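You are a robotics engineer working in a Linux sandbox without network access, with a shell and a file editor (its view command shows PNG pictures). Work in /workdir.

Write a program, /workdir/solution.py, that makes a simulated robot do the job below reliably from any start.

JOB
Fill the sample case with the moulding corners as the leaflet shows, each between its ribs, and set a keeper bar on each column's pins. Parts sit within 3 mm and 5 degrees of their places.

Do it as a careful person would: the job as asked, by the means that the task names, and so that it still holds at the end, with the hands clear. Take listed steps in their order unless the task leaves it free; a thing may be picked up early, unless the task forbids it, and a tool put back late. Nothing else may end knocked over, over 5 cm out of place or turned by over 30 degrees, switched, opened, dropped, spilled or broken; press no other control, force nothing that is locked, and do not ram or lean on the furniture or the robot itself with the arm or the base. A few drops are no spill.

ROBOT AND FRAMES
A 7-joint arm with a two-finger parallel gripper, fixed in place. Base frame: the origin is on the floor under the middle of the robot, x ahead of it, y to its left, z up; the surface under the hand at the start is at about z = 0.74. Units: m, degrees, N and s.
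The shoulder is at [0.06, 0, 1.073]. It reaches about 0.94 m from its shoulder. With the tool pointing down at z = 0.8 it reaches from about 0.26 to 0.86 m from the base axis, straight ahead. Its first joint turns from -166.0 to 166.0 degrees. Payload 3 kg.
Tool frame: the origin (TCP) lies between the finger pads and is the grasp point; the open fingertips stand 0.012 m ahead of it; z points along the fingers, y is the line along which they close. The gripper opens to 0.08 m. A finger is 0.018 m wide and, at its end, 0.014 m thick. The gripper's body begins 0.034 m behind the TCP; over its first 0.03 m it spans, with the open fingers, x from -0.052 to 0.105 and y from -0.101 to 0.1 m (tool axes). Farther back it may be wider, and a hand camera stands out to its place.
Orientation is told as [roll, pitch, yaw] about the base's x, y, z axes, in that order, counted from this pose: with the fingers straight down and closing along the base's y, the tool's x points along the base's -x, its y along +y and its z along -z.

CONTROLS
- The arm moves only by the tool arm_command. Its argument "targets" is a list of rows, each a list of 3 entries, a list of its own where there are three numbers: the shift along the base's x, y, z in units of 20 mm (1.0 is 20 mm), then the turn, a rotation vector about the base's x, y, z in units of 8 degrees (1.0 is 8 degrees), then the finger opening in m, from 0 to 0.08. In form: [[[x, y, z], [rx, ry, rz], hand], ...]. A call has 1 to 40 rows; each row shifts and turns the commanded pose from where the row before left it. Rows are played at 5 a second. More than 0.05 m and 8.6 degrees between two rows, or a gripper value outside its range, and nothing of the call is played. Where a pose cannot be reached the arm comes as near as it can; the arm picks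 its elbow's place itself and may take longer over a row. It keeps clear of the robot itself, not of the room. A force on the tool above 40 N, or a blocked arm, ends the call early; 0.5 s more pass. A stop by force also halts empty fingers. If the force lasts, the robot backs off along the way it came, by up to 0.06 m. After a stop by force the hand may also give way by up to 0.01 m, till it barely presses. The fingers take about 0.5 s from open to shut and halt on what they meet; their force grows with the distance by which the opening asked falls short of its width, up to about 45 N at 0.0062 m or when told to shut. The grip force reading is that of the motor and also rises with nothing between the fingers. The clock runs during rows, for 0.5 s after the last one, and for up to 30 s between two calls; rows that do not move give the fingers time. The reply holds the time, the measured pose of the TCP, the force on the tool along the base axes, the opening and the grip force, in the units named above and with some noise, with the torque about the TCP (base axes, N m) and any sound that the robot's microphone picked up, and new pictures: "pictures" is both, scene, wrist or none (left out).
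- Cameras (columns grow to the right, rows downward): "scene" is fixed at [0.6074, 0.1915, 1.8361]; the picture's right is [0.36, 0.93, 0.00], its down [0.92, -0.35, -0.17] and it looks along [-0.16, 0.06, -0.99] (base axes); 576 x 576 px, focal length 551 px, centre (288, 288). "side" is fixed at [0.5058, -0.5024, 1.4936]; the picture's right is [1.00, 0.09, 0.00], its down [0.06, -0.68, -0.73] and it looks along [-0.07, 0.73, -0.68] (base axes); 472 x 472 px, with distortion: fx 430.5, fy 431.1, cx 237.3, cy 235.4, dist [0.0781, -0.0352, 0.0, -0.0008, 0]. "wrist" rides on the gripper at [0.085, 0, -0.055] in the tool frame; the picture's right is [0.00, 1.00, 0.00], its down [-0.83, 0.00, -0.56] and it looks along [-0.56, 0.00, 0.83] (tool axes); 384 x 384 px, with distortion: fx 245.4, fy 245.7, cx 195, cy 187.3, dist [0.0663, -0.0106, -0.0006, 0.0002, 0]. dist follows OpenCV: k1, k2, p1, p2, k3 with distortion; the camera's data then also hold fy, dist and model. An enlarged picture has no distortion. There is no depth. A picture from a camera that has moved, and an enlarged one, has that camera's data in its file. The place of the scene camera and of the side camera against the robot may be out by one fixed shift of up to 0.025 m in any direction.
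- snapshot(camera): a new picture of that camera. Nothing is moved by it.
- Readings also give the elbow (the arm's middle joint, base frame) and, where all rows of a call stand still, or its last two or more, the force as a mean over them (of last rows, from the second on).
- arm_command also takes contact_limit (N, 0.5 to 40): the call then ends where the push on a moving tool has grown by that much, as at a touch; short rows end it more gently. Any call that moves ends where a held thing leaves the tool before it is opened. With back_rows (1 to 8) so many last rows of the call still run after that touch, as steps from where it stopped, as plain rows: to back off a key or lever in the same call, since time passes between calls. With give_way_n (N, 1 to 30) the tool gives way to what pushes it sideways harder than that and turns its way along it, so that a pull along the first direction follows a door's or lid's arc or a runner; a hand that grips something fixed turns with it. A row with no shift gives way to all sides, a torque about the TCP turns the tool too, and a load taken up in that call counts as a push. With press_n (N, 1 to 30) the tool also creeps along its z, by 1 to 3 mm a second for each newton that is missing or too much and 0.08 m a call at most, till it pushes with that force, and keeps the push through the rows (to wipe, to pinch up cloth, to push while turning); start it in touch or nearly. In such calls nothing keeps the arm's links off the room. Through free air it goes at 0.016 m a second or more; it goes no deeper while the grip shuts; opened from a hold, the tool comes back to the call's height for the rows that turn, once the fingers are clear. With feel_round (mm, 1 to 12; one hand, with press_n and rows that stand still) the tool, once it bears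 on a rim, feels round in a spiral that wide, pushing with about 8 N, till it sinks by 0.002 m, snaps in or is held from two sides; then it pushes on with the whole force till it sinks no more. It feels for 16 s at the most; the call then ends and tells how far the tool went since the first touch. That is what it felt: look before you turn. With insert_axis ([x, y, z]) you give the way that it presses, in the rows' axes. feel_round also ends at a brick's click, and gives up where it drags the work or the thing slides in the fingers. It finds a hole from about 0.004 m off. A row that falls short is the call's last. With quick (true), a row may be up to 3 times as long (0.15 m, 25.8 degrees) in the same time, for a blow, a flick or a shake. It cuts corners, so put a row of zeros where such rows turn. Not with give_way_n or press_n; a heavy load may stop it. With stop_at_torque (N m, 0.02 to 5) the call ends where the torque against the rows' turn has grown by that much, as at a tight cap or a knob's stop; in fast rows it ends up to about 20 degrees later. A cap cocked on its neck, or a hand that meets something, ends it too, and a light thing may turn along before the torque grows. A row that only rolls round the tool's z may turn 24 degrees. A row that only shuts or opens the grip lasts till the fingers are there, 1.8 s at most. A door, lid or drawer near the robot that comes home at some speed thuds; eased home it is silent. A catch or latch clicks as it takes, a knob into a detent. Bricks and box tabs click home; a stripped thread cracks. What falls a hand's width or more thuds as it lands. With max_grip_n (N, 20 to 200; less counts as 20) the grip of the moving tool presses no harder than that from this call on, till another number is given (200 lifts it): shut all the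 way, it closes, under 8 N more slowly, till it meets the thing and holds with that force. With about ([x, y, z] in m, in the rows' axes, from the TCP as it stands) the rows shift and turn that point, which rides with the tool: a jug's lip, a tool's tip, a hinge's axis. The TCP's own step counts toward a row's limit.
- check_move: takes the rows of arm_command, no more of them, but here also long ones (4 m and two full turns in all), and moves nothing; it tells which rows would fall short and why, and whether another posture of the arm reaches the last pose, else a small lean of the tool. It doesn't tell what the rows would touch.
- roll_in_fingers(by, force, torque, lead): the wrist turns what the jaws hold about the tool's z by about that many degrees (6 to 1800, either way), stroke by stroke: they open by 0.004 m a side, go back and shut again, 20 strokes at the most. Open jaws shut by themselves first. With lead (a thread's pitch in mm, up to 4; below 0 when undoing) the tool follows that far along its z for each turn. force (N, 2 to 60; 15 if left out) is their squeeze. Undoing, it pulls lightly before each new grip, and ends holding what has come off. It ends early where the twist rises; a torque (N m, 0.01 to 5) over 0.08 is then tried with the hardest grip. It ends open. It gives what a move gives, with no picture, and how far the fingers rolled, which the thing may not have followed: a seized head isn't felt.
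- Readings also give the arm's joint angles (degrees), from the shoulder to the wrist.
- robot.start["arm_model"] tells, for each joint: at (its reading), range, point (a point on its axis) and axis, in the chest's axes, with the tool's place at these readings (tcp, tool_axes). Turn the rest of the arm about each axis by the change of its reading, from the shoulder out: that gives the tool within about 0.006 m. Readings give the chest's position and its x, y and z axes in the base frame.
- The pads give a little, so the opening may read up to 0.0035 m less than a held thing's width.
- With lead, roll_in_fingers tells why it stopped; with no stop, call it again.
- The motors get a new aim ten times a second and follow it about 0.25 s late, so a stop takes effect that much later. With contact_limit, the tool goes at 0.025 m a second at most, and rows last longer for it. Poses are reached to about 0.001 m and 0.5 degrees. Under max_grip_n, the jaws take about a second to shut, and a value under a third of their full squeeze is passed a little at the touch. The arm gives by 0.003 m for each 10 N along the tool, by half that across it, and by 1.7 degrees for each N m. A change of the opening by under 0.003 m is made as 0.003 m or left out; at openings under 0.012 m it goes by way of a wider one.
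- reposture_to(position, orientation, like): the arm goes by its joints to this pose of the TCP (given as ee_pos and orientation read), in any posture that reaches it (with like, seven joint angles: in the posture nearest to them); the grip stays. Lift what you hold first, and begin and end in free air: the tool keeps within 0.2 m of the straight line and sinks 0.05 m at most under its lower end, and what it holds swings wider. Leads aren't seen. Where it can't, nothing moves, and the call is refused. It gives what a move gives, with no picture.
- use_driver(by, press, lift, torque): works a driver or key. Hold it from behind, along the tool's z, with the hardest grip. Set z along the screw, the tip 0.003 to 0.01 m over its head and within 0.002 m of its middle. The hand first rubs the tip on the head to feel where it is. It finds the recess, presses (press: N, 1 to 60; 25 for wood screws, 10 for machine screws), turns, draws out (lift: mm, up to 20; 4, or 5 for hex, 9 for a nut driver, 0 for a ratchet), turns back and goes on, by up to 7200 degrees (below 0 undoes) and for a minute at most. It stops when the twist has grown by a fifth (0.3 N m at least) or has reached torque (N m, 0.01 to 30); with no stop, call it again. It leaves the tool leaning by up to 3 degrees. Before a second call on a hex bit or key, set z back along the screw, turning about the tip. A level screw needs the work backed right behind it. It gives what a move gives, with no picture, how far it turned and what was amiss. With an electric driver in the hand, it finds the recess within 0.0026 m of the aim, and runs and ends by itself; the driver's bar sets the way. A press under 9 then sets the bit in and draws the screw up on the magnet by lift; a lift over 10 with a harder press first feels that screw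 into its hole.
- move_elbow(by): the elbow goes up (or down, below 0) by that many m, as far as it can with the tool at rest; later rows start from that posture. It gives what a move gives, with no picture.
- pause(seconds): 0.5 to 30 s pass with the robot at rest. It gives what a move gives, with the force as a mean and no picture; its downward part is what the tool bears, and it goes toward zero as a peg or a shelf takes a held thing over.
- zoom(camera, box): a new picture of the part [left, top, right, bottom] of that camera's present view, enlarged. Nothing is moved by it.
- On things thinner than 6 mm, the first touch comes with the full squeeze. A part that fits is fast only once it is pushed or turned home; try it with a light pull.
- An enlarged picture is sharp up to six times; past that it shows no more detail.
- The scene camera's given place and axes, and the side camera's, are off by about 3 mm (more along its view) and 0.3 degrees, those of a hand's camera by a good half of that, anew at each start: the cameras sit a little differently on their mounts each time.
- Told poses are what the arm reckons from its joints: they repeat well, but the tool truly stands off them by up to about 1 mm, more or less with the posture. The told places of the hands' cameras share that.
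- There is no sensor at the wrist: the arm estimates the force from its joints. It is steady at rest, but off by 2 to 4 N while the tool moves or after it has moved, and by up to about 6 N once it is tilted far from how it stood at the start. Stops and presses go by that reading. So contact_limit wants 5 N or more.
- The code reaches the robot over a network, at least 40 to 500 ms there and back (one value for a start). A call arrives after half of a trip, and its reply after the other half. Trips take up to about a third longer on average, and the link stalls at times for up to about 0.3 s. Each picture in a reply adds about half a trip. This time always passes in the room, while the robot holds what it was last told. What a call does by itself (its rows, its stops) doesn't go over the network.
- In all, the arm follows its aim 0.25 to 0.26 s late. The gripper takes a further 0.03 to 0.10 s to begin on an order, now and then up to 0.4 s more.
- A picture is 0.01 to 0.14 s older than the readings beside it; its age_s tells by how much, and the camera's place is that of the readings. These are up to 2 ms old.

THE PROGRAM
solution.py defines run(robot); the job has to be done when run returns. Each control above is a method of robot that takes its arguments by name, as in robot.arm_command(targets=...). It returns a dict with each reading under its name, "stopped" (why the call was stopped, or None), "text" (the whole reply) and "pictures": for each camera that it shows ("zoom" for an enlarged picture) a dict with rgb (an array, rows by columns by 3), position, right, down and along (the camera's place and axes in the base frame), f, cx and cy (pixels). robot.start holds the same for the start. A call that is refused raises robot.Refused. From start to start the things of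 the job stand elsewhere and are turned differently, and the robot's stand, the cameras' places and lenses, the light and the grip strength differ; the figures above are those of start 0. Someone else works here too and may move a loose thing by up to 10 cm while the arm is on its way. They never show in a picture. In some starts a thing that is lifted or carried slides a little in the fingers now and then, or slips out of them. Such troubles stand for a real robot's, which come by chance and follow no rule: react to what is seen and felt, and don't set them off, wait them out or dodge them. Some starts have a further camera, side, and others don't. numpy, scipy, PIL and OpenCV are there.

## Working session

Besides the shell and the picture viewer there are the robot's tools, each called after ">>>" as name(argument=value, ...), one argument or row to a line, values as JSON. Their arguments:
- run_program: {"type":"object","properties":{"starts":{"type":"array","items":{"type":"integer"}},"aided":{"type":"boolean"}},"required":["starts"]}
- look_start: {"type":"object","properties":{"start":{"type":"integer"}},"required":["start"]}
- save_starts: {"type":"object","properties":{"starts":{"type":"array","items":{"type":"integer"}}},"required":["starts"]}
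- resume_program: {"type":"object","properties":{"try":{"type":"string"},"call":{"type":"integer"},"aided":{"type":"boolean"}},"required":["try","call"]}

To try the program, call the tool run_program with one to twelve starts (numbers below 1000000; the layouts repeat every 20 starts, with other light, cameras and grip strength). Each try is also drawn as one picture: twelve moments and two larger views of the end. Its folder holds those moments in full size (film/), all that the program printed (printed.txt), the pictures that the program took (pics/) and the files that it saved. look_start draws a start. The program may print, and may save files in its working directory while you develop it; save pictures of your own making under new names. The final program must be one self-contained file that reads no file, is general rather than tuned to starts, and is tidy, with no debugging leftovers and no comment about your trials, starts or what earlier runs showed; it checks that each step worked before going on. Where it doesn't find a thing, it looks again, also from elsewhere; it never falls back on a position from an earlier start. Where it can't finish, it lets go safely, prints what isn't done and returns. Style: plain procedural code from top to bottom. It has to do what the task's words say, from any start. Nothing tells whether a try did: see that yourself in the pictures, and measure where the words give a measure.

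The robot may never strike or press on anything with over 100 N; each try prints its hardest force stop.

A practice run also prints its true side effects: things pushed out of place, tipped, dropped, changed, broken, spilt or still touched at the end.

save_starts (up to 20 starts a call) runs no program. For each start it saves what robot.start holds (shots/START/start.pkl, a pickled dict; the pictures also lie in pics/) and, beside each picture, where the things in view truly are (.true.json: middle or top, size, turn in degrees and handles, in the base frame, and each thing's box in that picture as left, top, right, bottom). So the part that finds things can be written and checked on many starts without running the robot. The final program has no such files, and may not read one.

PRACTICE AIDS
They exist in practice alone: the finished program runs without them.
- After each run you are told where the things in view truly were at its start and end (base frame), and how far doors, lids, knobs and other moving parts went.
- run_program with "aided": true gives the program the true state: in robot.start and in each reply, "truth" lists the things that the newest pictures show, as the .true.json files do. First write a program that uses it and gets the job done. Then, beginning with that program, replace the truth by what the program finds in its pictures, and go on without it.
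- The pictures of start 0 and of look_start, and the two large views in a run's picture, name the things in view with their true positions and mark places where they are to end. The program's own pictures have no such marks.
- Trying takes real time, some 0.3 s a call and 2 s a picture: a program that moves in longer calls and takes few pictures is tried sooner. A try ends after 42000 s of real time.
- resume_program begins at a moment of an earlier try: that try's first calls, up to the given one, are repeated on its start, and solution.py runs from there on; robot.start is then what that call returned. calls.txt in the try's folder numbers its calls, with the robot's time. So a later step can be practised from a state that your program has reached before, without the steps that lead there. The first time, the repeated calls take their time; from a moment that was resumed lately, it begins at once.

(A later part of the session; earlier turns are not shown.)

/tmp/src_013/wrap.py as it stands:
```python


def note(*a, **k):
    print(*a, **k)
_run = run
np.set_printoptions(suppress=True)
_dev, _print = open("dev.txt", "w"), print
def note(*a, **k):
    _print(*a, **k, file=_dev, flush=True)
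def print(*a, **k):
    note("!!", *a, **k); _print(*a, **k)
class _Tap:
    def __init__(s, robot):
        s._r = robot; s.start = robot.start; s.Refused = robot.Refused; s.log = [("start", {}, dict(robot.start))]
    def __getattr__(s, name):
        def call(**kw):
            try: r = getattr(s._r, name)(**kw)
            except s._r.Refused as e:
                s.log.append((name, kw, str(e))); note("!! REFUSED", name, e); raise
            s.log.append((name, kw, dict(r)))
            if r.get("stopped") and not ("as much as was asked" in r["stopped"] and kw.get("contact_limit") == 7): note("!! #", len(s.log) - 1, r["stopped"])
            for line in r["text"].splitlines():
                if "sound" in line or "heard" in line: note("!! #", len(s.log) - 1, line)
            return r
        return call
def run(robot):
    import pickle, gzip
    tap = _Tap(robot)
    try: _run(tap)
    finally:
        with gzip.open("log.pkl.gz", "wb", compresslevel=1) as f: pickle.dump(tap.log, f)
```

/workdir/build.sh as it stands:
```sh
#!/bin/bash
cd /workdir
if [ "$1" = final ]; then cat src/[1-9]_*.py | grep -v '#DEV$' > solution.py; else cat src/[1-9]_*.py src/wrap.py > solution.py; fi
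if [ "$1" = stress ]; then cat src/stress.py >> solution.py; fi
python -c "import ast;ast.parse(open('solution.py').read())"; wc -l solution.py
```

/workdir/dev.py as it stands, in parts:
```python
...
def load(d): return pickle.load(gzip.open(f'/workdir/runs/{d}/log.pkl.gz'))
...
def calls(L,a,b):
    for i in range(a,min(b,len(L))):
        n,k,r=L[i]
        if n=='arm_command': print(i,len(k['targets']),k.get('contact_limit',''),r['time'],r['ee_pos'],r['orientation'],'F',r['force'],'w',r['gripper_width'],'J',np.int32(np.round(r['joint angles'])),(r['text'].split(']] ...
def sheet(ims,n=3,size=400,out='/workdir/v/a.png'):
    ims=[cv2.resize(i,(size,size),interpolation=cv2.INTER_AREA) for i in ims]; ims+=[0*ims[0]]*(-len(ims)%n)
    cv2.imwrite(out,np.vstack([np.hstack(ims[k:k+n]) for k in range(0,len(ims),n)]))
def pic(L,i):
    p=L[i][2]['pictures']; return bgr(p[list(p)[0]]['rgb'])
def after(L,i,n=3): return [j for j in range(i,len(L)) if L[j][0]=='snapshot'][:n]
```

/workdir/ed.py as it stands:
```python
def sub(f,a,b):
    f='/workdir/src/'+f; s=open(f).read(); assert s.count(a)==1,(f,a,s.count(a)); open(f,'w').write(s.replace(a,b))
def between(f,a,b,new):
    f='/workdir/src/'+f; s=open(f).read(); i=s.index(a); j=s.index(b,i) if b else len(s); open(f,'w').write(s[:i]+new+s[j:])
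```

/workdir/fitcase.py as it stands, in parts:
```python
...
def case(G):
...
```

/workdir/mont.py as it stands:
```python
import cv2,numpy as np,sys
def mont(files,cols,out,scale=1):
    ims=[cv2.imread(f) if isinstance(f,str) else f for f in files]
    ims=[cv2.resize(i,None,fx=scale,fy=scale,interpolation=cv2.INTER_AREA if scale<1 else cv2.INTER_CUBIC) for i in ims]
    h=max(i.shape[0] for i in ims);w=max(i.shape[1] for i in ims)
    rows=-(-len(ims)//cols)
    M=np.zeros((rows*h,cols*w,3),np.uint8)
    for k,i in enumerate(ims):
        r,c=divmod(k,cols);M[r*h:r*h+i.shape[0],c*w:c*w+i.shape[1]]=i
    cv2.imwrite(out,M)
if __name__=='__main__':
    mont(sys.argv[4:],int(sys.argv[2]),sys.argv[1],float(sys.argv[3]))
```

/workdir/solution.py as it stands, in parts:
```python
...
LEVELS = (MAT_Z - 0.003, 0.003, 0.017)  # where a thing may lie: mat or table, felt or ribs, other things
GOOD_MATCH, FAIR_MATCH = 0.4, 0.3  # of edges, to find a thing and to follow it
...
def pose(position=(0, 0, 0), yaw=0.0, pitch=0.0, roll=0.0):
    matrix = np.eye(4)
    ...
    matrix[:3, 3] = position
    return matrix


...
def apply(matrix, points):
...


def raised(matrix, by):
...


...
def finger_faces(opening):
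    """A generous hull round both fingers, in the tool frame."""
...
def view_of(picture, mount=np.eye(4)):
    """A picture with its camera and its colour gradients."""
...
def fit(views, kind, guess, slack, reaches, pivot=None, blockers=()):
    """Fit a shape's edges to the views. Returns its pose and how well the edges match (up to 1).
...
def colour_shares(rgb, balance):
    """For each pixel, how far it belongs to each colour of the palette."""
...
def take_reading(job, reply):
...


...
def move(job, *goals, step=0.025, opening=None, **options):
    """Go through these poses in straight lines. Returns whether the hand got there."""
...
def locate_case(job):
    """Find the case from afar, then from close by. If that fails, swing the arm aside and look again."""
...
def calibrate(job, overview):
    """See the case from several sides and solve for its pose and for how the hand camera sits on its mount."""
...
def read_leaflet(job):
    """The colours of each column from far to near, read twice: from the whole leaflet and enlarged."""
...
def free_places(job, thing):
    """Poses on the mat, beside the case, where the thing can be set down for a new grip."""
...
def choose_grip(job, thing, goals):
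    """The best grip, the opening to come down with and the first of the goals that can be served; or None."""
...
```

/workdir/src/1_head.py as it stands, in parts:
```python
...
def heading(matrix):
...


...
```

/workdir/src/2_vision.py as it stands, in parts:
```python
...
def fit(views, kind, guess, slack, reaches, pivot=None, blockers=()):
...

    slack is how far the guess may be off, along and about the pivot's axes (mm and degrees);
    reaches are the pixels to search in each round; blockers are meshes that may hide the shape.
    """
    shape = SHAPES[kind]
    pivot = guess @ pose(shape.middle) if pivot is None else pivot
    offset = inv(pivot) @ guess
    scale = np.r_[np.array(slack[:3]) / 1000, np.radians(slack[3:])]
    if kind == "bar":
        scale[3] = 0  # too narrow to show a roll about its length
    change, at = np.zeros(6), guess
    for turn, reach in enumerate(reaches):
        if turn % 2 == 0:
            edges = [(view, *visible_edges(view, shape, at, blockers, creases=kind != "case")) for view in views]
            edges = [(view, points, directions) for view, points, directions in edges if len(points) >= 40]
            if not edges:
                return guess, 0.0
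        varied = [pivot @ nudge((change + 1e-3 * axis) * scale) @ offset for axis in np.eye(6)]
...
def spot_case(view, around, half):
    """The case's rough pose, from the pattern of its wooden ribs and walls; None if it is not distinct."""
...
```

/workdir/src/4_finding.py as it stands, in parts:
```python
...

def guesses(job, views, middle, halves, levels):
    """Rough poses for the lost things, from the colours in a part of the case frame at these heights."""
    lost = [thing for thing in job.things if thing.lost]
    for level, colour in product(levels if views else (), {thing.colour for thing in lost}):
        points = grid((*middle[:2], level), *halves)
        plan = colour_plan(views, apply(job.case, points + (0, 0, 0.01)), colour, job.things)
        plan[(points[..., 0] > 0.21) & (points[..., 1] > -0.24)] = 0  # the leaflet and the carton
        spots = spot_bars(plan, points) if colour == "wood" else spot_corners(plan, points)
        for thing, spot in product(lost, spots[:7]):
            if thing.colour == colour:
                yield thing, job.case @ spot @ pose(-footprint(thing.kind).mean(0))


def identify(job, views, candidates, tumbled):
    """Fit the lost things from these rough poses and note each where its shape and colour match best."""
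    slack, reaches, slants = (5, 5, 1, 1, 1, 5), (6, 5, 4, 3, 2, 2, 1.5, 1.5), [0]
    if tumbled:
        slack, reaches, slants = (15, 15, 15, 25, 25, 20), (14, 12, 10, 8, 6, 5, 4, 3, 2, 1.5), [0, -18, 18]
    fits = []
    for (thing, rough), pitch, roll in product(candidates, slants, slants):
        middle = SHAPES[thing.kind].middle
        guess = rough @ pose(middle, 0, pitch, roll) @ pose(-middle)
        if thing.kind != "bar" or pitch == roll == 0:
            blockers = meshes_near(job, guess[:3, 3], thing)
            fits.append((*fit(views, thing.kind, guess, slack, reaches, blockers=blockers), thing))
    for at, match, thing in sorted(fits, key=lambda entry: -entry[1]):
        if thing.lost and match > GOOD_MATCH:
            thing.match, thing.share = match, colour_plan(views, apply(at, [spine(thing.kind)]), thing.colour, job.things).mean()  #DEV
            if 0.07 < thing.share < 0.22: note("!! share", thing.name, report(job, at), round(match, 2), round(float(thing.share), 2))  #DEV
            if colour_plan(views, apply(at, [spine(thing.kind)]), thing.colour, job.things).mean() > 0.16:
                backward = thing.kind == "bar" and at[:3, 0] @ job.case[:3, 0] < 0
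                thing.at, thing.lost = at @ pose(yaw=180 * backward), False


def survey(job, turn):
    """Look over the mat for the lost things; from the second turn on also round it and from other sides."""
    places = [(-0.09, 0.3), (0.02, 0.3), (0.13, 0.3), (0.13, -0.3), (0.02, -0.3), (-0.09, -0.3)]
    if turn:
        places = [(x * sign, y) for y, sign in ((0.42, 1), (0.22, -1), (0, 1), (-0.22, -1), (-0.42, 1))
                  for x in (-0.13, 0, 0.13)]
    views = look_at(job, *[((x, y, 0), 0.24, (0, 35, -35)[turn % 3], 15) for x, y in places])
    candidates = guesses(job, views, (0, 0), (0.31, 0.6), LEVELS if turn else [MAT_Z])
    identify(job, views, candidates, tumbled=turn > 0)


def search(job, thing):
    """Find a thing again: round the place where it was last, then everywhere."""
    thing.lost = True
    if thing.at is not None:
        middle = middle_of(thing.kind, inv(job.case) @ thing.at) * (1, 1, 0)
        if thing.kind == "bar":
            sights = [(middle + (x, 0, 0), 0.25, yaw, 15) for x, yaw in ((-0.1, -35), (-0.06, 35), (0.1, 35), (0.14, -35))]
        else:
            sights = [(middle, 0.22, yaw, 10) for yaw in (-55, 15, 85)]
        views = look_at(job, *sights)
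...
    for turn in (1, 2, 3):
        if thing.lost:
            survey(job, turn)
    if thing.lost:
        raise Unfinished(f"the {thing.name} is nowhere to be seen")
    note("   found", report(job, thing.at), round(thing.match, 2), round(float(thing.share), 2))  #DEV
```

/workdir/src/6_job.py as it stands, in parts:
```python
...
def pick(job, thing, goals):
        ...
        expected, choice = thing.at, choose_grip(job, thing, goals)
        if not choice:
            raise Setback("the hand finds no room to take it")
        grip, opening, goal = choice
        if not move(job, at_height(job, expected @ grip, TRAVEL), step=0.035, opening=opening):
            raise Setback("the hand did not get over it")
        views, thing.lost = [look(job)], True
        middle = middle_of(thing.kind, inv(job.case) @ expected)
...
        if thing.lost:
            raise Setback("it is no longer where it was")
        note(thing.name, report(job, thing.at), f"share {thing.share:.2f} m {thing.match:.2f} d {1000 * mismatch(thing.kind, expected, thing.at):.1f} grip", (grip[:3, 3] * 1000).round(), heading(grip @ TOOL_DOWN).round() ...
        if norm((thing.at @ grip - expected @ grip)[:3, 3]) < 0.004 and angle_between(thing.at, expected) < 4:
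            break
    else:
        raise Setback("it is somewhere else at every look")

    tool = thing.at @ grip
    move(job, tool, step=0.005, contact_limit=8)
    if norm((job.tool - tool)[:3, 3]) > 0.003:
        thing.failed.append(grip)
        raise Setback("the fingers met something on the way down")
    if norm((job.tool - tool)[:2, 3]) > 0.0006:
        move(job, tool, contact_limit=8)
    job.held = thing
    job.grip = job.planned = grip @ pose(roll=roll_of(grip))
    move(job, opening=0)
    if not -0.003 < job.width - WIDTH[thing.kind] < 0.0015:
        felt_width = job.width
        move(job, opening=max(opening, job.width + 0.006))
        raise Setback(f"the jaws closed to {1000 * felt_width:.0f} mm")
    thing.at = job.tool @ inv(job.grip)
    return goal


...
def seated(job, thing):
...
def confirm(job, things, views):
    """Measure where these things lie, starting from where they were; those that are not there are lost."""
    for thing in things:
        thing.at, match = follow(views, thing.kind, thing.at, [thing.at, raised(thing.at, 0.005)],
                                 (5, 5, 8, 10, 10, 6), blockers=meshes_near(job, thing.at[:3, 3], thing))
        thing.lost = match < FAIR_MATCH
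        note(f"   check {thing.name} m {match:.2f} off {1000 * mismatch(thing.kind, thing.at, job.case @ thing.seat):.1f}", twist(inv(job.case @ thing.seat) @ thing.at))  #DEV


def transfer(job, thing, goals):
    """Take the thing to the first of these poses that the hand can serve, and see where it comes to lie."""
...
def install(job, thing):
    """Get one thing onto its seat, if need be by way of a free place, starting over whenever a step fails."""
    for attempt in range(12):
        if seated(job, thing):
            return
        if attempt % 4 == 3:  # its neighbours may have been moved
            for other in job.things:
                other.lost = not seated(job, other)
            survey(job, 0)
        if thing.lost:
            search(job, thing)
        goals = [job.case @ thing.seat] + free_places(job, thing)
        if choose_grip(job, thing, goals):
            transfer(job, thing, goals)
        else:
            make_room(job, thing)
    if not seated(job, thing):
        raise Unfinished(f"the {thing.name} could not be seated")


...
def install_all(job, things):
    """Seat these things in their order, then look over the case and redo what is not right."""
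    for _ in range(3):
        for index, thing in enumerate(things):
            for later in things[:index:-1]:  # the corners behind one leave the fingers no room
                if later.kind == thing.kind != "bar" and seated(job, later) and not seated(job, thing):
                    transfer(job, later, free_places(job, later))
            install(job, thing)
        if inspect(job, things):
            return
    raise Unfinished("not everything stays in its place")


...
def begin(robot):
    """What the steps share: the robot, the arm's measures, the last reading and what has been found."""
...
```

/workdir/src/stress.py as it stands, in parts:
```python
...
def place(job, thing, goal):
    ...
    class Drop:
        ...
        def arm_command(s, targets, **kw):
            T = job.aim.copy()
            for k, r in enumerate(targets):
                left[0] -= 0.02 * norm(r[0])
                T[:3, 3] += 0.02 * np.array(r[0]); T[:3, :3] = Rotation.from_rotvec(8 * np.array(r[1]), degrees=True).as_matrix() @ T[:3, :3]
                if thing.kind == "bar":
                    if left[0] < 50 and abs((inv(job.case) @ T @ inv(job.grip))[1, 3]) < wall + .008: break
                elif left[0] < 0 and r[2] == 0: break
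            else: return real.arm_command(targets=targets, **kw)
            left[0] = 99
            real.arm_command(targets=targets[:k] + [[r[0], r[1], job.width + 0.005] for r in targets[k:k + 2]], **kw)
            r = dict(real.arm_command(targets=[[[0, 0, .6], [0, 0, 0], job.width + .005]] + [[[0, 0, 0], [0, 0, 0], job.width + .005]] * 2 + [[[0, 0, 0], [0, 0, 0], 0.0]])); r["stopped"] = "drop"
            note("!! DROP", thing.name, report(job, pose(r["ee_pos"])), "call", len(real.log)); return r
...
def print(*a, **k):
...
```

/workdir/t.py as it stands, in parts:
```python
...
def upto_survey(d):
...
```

```bash
cd /workdir && python - <<'EOF'
from dev import *
L=load('017_start33')
for a,b in ((80,82),(336,340),(549,551)): calls(L,a,b)
ims=[pic(L,79),pic(L,after(L,333,1)[0]),pic(L,548)]
L=load('017_start22'); ims+=[pic(L,i) for i in after(L,680,2)]
L=load('017_start39'); ims+=[pic(L,after(L,902,2)[1])]
sheet(ims,3,400)
EOF
sed -n '19,23p;107,114p;195,199p' runs/017_start33/dev.txt | sed 's/  */ /g' | cut -c1-130; grep -h 'slipped' runs/0{07,08,09,10,11,12,13,15}*/printed.txt | sort | uniq -c
```

```text
80 14 8 190.6 [0.4725, 0.0257, 0.7801] [0.2, -0.3, 138.4] F [0.4, -0.3, 0.1] w 0.0321 J [ -12   18   12  151  -17   12 -122] stops so far: 1, the hardest at 40 N
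stopped in row 14: the force on the tool passed its limit at 40 N (the readings are from after the stop); the commanded pose is now the measured one
81 1  191.6 [0.4723, 0.0257, 0.7803] [0.1, -0.3, 138.5] F [-1.2, -1.2, -1.6] w 0.013 J [ -12   18   12  151  -17   12 -122] stops so far: 1, the hardest at 40 N
336 4 8 740.9 [0.3813, 0.0227, 0.7885] [0.1, -0.4, 134.9] F [-0.6, -2.7, 0.1] w 0.017 J [  -2    8    4  168   -5    4 -127] stops so far: 1, the hardest at 40 N
337 2 8 741.9 [0.3811, 0.0225, 0.7863] [0.1, -0.4, 134.9] F [0.2, -2.4, 0.1] w 0.017 J [  -1    9    4  168   -6    4 -127] stops so far: 1, the hardest at 40 N
338 11 7 744.1 [0.3804, 0.0224, 0.7806] [-0.3, 0.2, 134.9] F [-0.3, -1.0, -0.9] w 0.017 J [   1   11    1  168   -7    1 -126] stops so far: 2, the hardest at 40 N
stopped in row 9: the force on the tool passed its limit at 40 N (the readings are from after the stop); the commanded pose is now the measured one
339 1  745.1 [0.3804, 0.0224, 0.7806] [-0.3, 0.2, 134.9] F [0.9, -0.1, -0.6] w 0.0241 J [   1   11    1  168   -7    1 -126] stops so far: 2, the hardest at 40 N
549 14 8 1264.4 [0.3798, -0.0784, 0.7804] [-0.1, -0.2, 135.2] F [0.7, -1.1, -1.3] w 0.0399 J [   6   12  -12  164   34    5 -174] stops so far: 3, the hardest at 45 N
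stopped in row 14: the force on the tool passed its limit at 45 N (the readings are from after the stop); the commanded pose is now the measured one
550 1  1265.4 [0.3798, -0.0784, 0.7804] [-0.1, -0.2, 135.2] F [0.6, -0.8, -1.6] w 0.021 J [   6   12  -12  164   34    5 -174] stops so far: 3, the hardest at 45 N
 found [71.3 2.9 -0.2] yaw 138.3 tilt 0.8 0.75 0.84
flat white corner [70.7 2.9 -0.5] yaw 138.5 tilt 0.6 share 0.85 m 0.67 d 1.1 grip [42. 7. 18.] 0.0 0.0 0.032
!! # 80 stopped in row 14: the force on the tool passed its limit at 40 N (the readings are from after the stop); the commanded po
 w 13.0 h 15 held m 0.77 [0.3 0.1 0.5] [ 0.2 -0.4 -0.3]
 w 13.0 h 16 held m 0.74 [0.3 0.1 0.6] [ 0.3 -0.5 -0.4]
 found [-16.5 240.2 -10.1] yaw 135.5 tilt 1.3 0.71 0.9
round gold corner [-17. 240.2 -10.9] yaw 135.4 tilt 0.5 share 0.79 m 0.76 d 0.9 grip [42. 9. 18.] 0.0 0.0 0.036
 w 17.0 h 18 held m 0.77 [ 0.1 -0.1 -1.6] [ 0. 0.1 -0.3]
 w 17.0 h 16 held m 0.75 [ 0.3 -0.2 -1.4] [ 0. 0.2 -0.3]
 w 17.0 h 24 held m 0.73 [ 0.2 0.3 -1.4] [ 0. 0.2 -0.2]
 case m 0.53 [ 0. 1. -0.1] [-0. 0. 0.1] steer 0.5!! # 338 stopped in row 9: the force on the tool passed its limit at 40 N (the re
 down [-0.3 0.4 2.8] [-0.3 0.4 -0. ]
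 check round gold corner m 0.69 off 1.6 [0.4 1.4 0. ] [ 0. -0. -0.2]
 found [ 70.1 223.3 -9.9] yaw 134.9 tilt 0.6 0.69 0.82
stepped black corner [ -20.1 -100.6 -0.6] yaw 134.8 tilt 0.1 share 0.72 m 0.44 d 0.6 grip [42. 11. 18.] 0.0 0.0 0.04
!! # 549 stopped in row 14: the force on the tool passed its limit at 45 N (the readings are from after the stop); the commanded p
 w 21.0 h 15 held m 0.52 [0.4 0.3 0.7] [ 0.1 -0.1 0.1]
 w 21.0 h 25 held m 0.64 [0.2 0.1 0.9] [ 0.2 -0.1 0.1]
      3 keeper bar for the round column: it slipped out of the fingers
      1 round red corner: it slipped out of the fingers
      3 round white corner: it slipped out of the fingers
      1 stepped black corner: it slipped out of the fingers
      2 stepped white corner: it slipped out of the fingers
```

View /workdir/v/a.png

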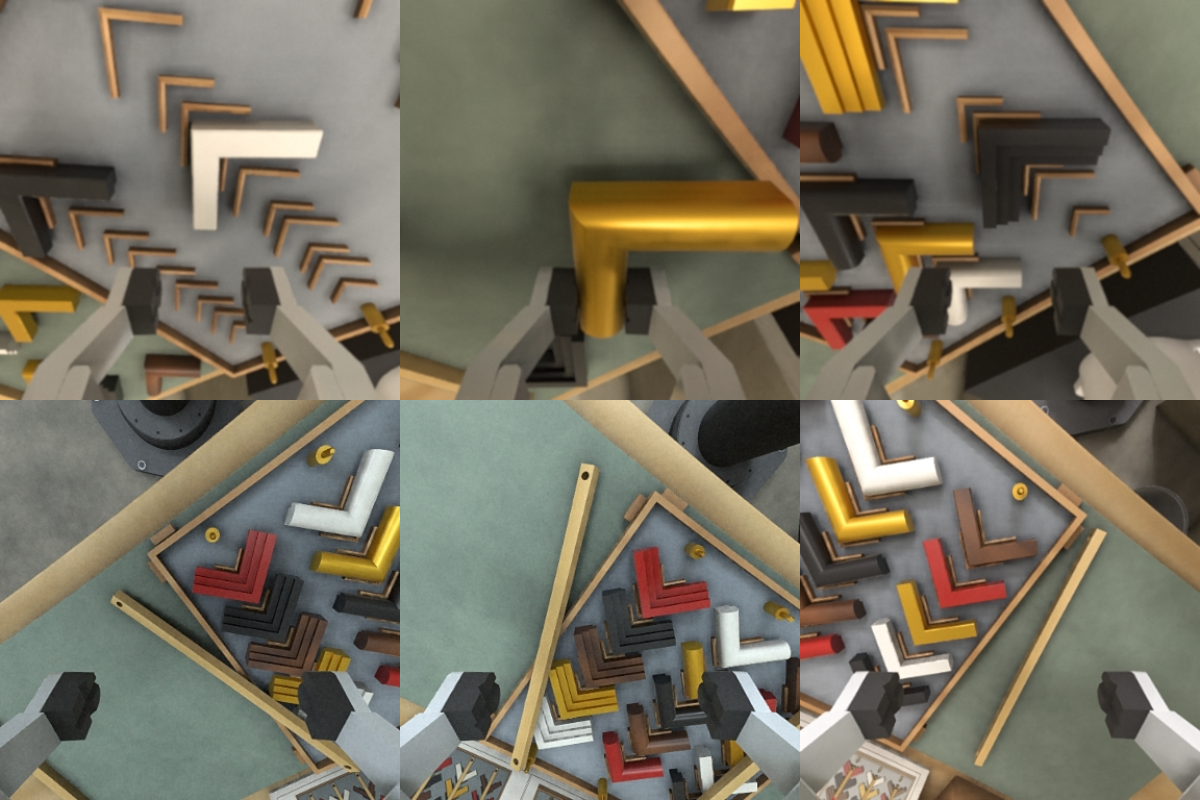

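```bash
cd /workdir && python - <<'EOF'
from ed import *
sub('6_job.py','''    if thing.kind == "bar":
        entry = entry @ pose(yaw=25)  # on a slant, it cannot fall in between the wall and the corners
''','')
sub('6_job.py','''        for index, thing in enumerate(things):
            for later in things[:index:-1]:  # the corners behind one leave the fingers no room
                if later.kind == thing.kind != "bar" and seated(job, later) and not seated(job, thing):
                    transfer(job, later, free_places(job, later))
''','''        for thing in things:
''')
sub('6_job.py','''        if choose_grip(job, thing, goals):
            transfer(job, thing, goals)
''','''        nearer = [other for other in job.things
                  if other.kind == thing.kind and other.seat[0, 3] < thing.seat[0, 3] and seated(job, other)]
        if nearer:  # a column leaves the fingers room only when it is filled from its far end
            transfer(job, nearer[-1], free_places(job, nearer[-1]))
        elif choose_grip(job, thing, goals):
            transfer(job, thing, goals)
''')
sub('6_job.py','''    move(job, tool, step=0.005, contact_limit=8)
''','''    if move(job, raised(tool, 0.014), step=0.005, contact_limit=8):
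        move(job, tool, step=0.002, contact_limit=8)
''')
sub('6_job.py','''        identify(job, views, [(thing, expected), *guesses(job, views, middle, (0.1, 0.1), middle[2:])], tumbled=False)
''','''        candidates = [(thing, expected), *guesses(job, views, [thing], middle, (0.1, 0.1), middle[2:])]
        identify(job, views, candidates, tumbled=False, least=FAIR_MATCH)
''')
sub('4_finding.py','''def guesses(job, views, middle, halves, levels):
    """Rough poses for the lost things, from the colours in a part of the case frame at these heights."""
    lost = [thing for thing in job.things if thing.lost]
''','''def guesses(job, views, things, middle, halves, levels):
    """Rough poses for those things that are lost, from the colours in a part of the case frame at these heights."""
    lost = [thing for thing in things if thing.lost]
''')
sub('4_finding.py','guesses(job, views, (0, 0),','guesses(job, views, job.things, (0, 0),')
sub('4_finding.py','''        identify(job, views, [(thing, thing.at), *guesses(job, views, middle, (0.26, 0.2), LEVELS)], tumbled=True)
''','''        candidates = [(thing, thing.at), *guesses(job, views, job.things, middle, (0.26, 0.2), LEVELS)]
        identify(job, views, candidates, tumbled=True)
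''')
sub('4_finding.py','def identify(job, views, candidates, tumbled):','def identify(job, views, candidates, tumbled, least=GOOD_MATCH):')
sub('4_finding.py','thing.kind != "bar" or pitch == roll == 0','thing.kind != "bar" or pitch == 0')
sub('4_finding.py','''        if thing.lost and match > GOOD_MATCH:
''','''        if thing.lost and match > least + 0.15 * (thing.kind == "bar"):  # any straight edge half matches a bar
''')
sub('stress.py','''                if thing.kind == "bar":
                    if left[0] < 50 and abs((inv(job.case) @ T @ inv(job.grip))[1, 3]) < wall + .008: break
                elif left''','''                if left''')
EOF
cat > t5.py <<'EOF'
from dev import *
import dev
from t import upto_survey
dev.note=print
for d,call,y in (('017_start22',680,-.16),('017_start39',902,.17),('017_start39',995,-.16)):
    job=upto_survey(d)['job'] if 0 else None
    L=load(d); G={}
    exec(open(f'runs/{d}/solution.py').read().split('_run = run')[0],G)
    class End(Exception): pass
    class R:
        start=L[0][2]; i=0
        class Refused(Exception): pass
        def __getattr__(s,n):
            def c(**k): R.i+=1; return L[R.i][2]
            return c
    J=[]
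    def stop(job,things): J.append(job); raise End
    G['install_all']=stop; G['note']=lambda *a,**k:0
    try: G['run'](R())
    except End: job=J[0]
    for t in job.things[:15]: t.at=job.case@t.seat
    th=job.things[15]; th.lost=True; views=[]
    for i in after(L,call,4):
        take_reading(job,L[i-1][2]); v=view_of(L[i][2]['pictures']['wrist'],job.mount); v.fingers=apply(job.tool,finger_faces(job.width)); v.colours=colour_shares(v.rgb,job.balance); views.append(v)
    for _,g in list(guesses(job,views,[th],(0,y,0),(.26,.2),LEVELS)):
        print(d,call,[(r,round(fit(views,'bar',g@pose(roll=r),(15,15,15,25,25,20),(14,12,10,8,6,5,4,3,2,1.5))[1],2)) for r in (-36,-18,0,18,36)])
EOF
python t5.py | sed 's/np.float64//g'
```

```text
017_start22 680 [(-36, (0.21)), (-18, (0.35)), (0, (0.32)), (18, (0.19)), (36, (0.12))]
017_start22 680 [(-36, (0.38)), (-18, (0.34)), (0, (0.33)), (18, (0.58)), (36, (0.63))]
017_start22 680 [(-36, (0.63)), (-18, (0.58)), (0, (0.33)), (18, (0.34)), (36, (0.38))]
017_start22 680 [(-36, (-0.0)), (-18, (0.04)), (0, (0.3)), (18, (0.54)), (36, (0.58))]
017_start22 680 [(-36, (0.63)), (-18, (0.58)), (0, (0.3)), (18, (0.34)), (36, (0.08))]
017_start22 680 [(-36, (0.63)), (-18, (0.58)), (0, (0.26)), (18, (0.13)), (36, (0.15))]
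017_start22 680 [(-36, (0.13)), (-18, (0.18)), (0, (0.09)), (18, (0.15)), (36, (0.09))]
017_start22 680 [(-36, (0.14)), (-18, (0.19)), (0, (0.07)), (18, (0.1)), (36, (0.07))]
017_start22 680 [(-36, (0.05)), (-18, (0.05)), (0, (0.03)), (18, (0.02)), (36, (0.01))]
017_start39 902 [(-36, (0.08)), (-18, (0.19)), (0, (0.22)), (18, (0.26)), (36, (0.11))]
017_start39 902 [(-36, (0.02)), (-18, (0.07)), (0, (0.16)), (18, (0.13)), (36, (0.1))]
017_start39 902 [(-36, (0.1)), (-18, (0.12)), (0, (0.15)), (18, (0.06)), (36, (0.01))]
017_start39 902 [(-36, (0.11)), (-18, (0.16)), (0, (0.17)), (18, (0.15)), (36, (0.09))]
017_start39 902 [(-36, (0.1)), (-18, (0.15)), (0, (0.19)), (18, (0.16)), (36, (0.1))]
017_start39 902 [(-36, (-0.01)), (-18, (0.12)), (0, (0.12)), (18, (0.15)), (36, (0.05))]
017_start39 902 [(-36, (0.09)), (-18, (0.2)), (0, (0.24)), (18, (0.21)), (36, (0.14))]
017_start39 902 [(-36, (0.13)), (-18, (0.2)), (0, (0.24)), (18, (0.2)), (36, (0.09))]
017_start39 902 [(-36, (0.09)), (-18, (0.14)), (0, (0.14)), (18, (0.07)), (36, (0.07))]
017_start39 995 [(-36, (0.17)), (-18, (0.63)), (0, (0.78)), (18, (0.11)), (36, (0.05))]
017_start39 995 [(-36, (0.04)), (-18, (0.63)), (0, (0.78)), (18, (0.57)), (36, (0.23))]
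017_start39 995 [(-36, (0.23)), (-18, (0.57)), (0, (0.78)), (18, (0.63)), (36, (0.39))]
017_start39 995 [(-36, (0.17)), (-18, (0.21)), (0, (0.17)), (18, (0.12)), (36, (0.2))]
```

```bash
cd /workdir && python - <<'EOF'
from ed import *
sub('2_vision.py','''    if kind == "bar":
        scale[3] = 0  # too narrow to show a roll about its length''','''    if kind == "bar" and len(views) == 1:
        scale[3] = 0  # too narrow for one view to show a roll about its length''')
EOF
./build.sh stress
```

```text
1187 solution.py
```

>>> run_program(
  starts=[28,34],
  aided=true,
)

```text
start 28: the program ran to its end; ended at 1892 s after 841 calls; force stops 0; side effects: none; picture: runs/018_start28/film.png
truly, at the start (base frame, m): flat black corner sample middle [0.196, 0.582, 0.76], turned -45.0 degrees; flat white corner sample middle [0.453, 0.209, 0.76], turned 135.0 degrees; flat gold corner sample middle [0.253, 0.639, 0.76], turned -45.0 degrees; flat red corner sample middle [0.511, 0.267, 0.76], turned -45.0 degrees; flat brown corner sample middle [0.235, 0.769, 0.76], turned -45.0 degrees; keeper bar middle [0.088, 0.742, 0.757], turned -45.0 degrees; round red corner sample middle [0.642, 0.248, 0.76], turned 135.0 degrees; round brown corner sample middle [0.138, 0.524, 0.76], turned -45.0 degrees; round black corner sample middle [0.65, 0.37, 0.76], turned -155.0 degrees; round gold corner sample middle [0.121, 0.655, 0.76], turned -45.0 degrees; round white corner sample middle [0.528, 0.135, 0.76], turned 135.0 degrees; keeper bar middle [0.661, 0.169, 0.757], turned -45.0 degrees; stepped white corner sample middle [0.176, 0.711, 0.76], turned -45.0 degrees; stepped gold corner sample middle [0.584, 0.19, 0.76], turned -45.0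 degrees; stepped brown corner sample middle [0.307, 0.693, 0.76], turned -45.0 degrees; stepped black corner sample middle [0.066, 0.6, 0.76], turned 135.0 degrees
truly, at the end (base frame, m): flat black corner sample middle [0.378, 0.59, 0.77], turned -45.0 degrees; flat white corner sample middle [0.343, 0.556, 0.77], turned -45.0 degrees; flat gold corner sample middle [0.31, 0.522, 0.77], turned -45.0 degrees; flat red corner sample middle [0.276, 0.488, 0.77], turned -47.0 degrees; flat brown corner sample middle [0.242, 0.454, 0.77], turned -47.0 degrees; keeper bar middle [0.308, 0.521, 0.785], turned -45.0 degrees; round red corner sample middle [0.448, 0.519, 0.77], turned -45.0 degrees; round brown corner sample middle [0.413, 0.484, 0.77], turned -45.0 degrees; round black corner sample middle [0.38, 0.45, 0.77], turned -44.0 degrees; round gold corner sample middle [0.346, 0.417, 0.77], turned -45.0 degrees; round white corner sample middle [0.311, 0.383, 0.77], turned -45.0 degrees; keeper bar middle [0.38, 0.45, 0.785], turned 135.0 degrees; stepped white corner sample middle [0.517, 0.447, 0.77], turned -45.0 degrees; stepped gold corner sample middle [0.483, 0.413, 0.77], turned -45.0 degrees; stepped brown corner sample middle [0.45, 0.379, 0.77], turned -45.0 degrees; stepped black corner sample middle [0.416, 0.344, 0.77], turned -45.0 degrees
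round red corner: the jaws closed to 0 mm
round gold corner: the fingers met something on the way down
round gold corner: the fingers met something on the way down
stepped black corner: it is no longer where it was
Done: the 15 corners and the 3 keeper bars are in place.

start 34: the program ran to its end; ended at 1938 s after 841 calls; force stops 0; side effects: none; picture: runs/018_start34/film.png
truly, at the start (base frame, m): flat black corner sample middle [0.6, 0.173, 0.76], turned -90.0 degrees; flat white corner sample middle [0.509, -0.268, 0.76], turned 164.0 degrees; flat gold corner sample middle [0.68, 0.173, 0.76], turned -90.0 degrees; flat red corner sample middle [0.6, -0.273, 0.76], turned -90.0 degrees; flat brown corner sample middle [0.76, 0.278, 0.76], turned -90.0 degrees; keeper bar middle [0.637, 0.362, 0.757], turned -90.0 degrees; round red corner sample middle [0.689, -0.376, 0.76], turned 3.0 degrees; round brown corner sample middle [0.519, 0.173, 0.76], turned -90.0 degrees; round black corner sample middle [0.759, -0.273, 0.76], turned -90.0 degrees; round gold corner sample middle [0.599, 0.278, 0.76], turned -90.0 degrees; round white corner sample middle [0.519, -0.378, 0.76], turned 90.0 degrees; keeper bar middle [0.637, -0.448, 0.757], turned -90.0 degrees; stepped white corner sample middle [0.677, 0.278, 0.76], turned -90.0 degrees; stepped gold corner sample middle [0.597, -0.378, 0.76], turned -90.0 degrees; stepped brown corner sample middle [0.757, 0.173, 0.76], turned -90.0 degrees; stepped black corner sample middle [0.521, 0.278, 0.76], turned 90.0 degrees
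truly, at the end (base frame, m): flat black corner sample middle [0.735, 0.05, 0.77], turned -90.0 degrees; flat white corner sample middle [0.686, 0.051, 0.77], turned -90.0 degrees; flat gold corner sample middle [0.637, 0.05, 0.77], turned -90.0 degrees; flat red corner sample middle [0.59, 0.05, 0.77], turned -90.0 degrees; flat brown corner sample middle [0.542, 0.05, 0.77], turned -90.0 degrees; keeper bar middle [0.637, 0.05, 0.785], turned -90.0 degrees; round red corner sample middle [0.733, -0.05, 0.77], turned -90.0 degrees; round brown corner sample middle [0.685, -0.05, 0.77], turned -90.0 degrees; round black corner sample middle [0.637, -0.051, 0.77], turned -89.0 degrees; round gold corner sample middle [0.588, -0.049, 0.77], turned -90.0 degrees; round white corner sample middle [0.541, -0.049, 0.77], turned -90.0 degrees; keeper bar middle [0.637, -0.05, 0.785], turned -90.0 degrees; stepped white corner sample middle [0.731, -0.149, 0.77], turned -90.0 degrees; stepped gold corner sample middle [0.683, -0.149, 0.77], turned -90.0 degrees; stepped brown corner sample middle [0.636, -0.149, 0.77], turned -90.0 degrees; stepped black corner sample middle [0.587, -0.15, 0.77], turned -90.0 degrees
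round gold corner: it has slid too far in the fingers
stepped red corner: the jaws closed to 24 mm
stepped red corner: the jaws closed to 24 mm
Done: the 15 corners and the 3 keeper bars are in place.
```

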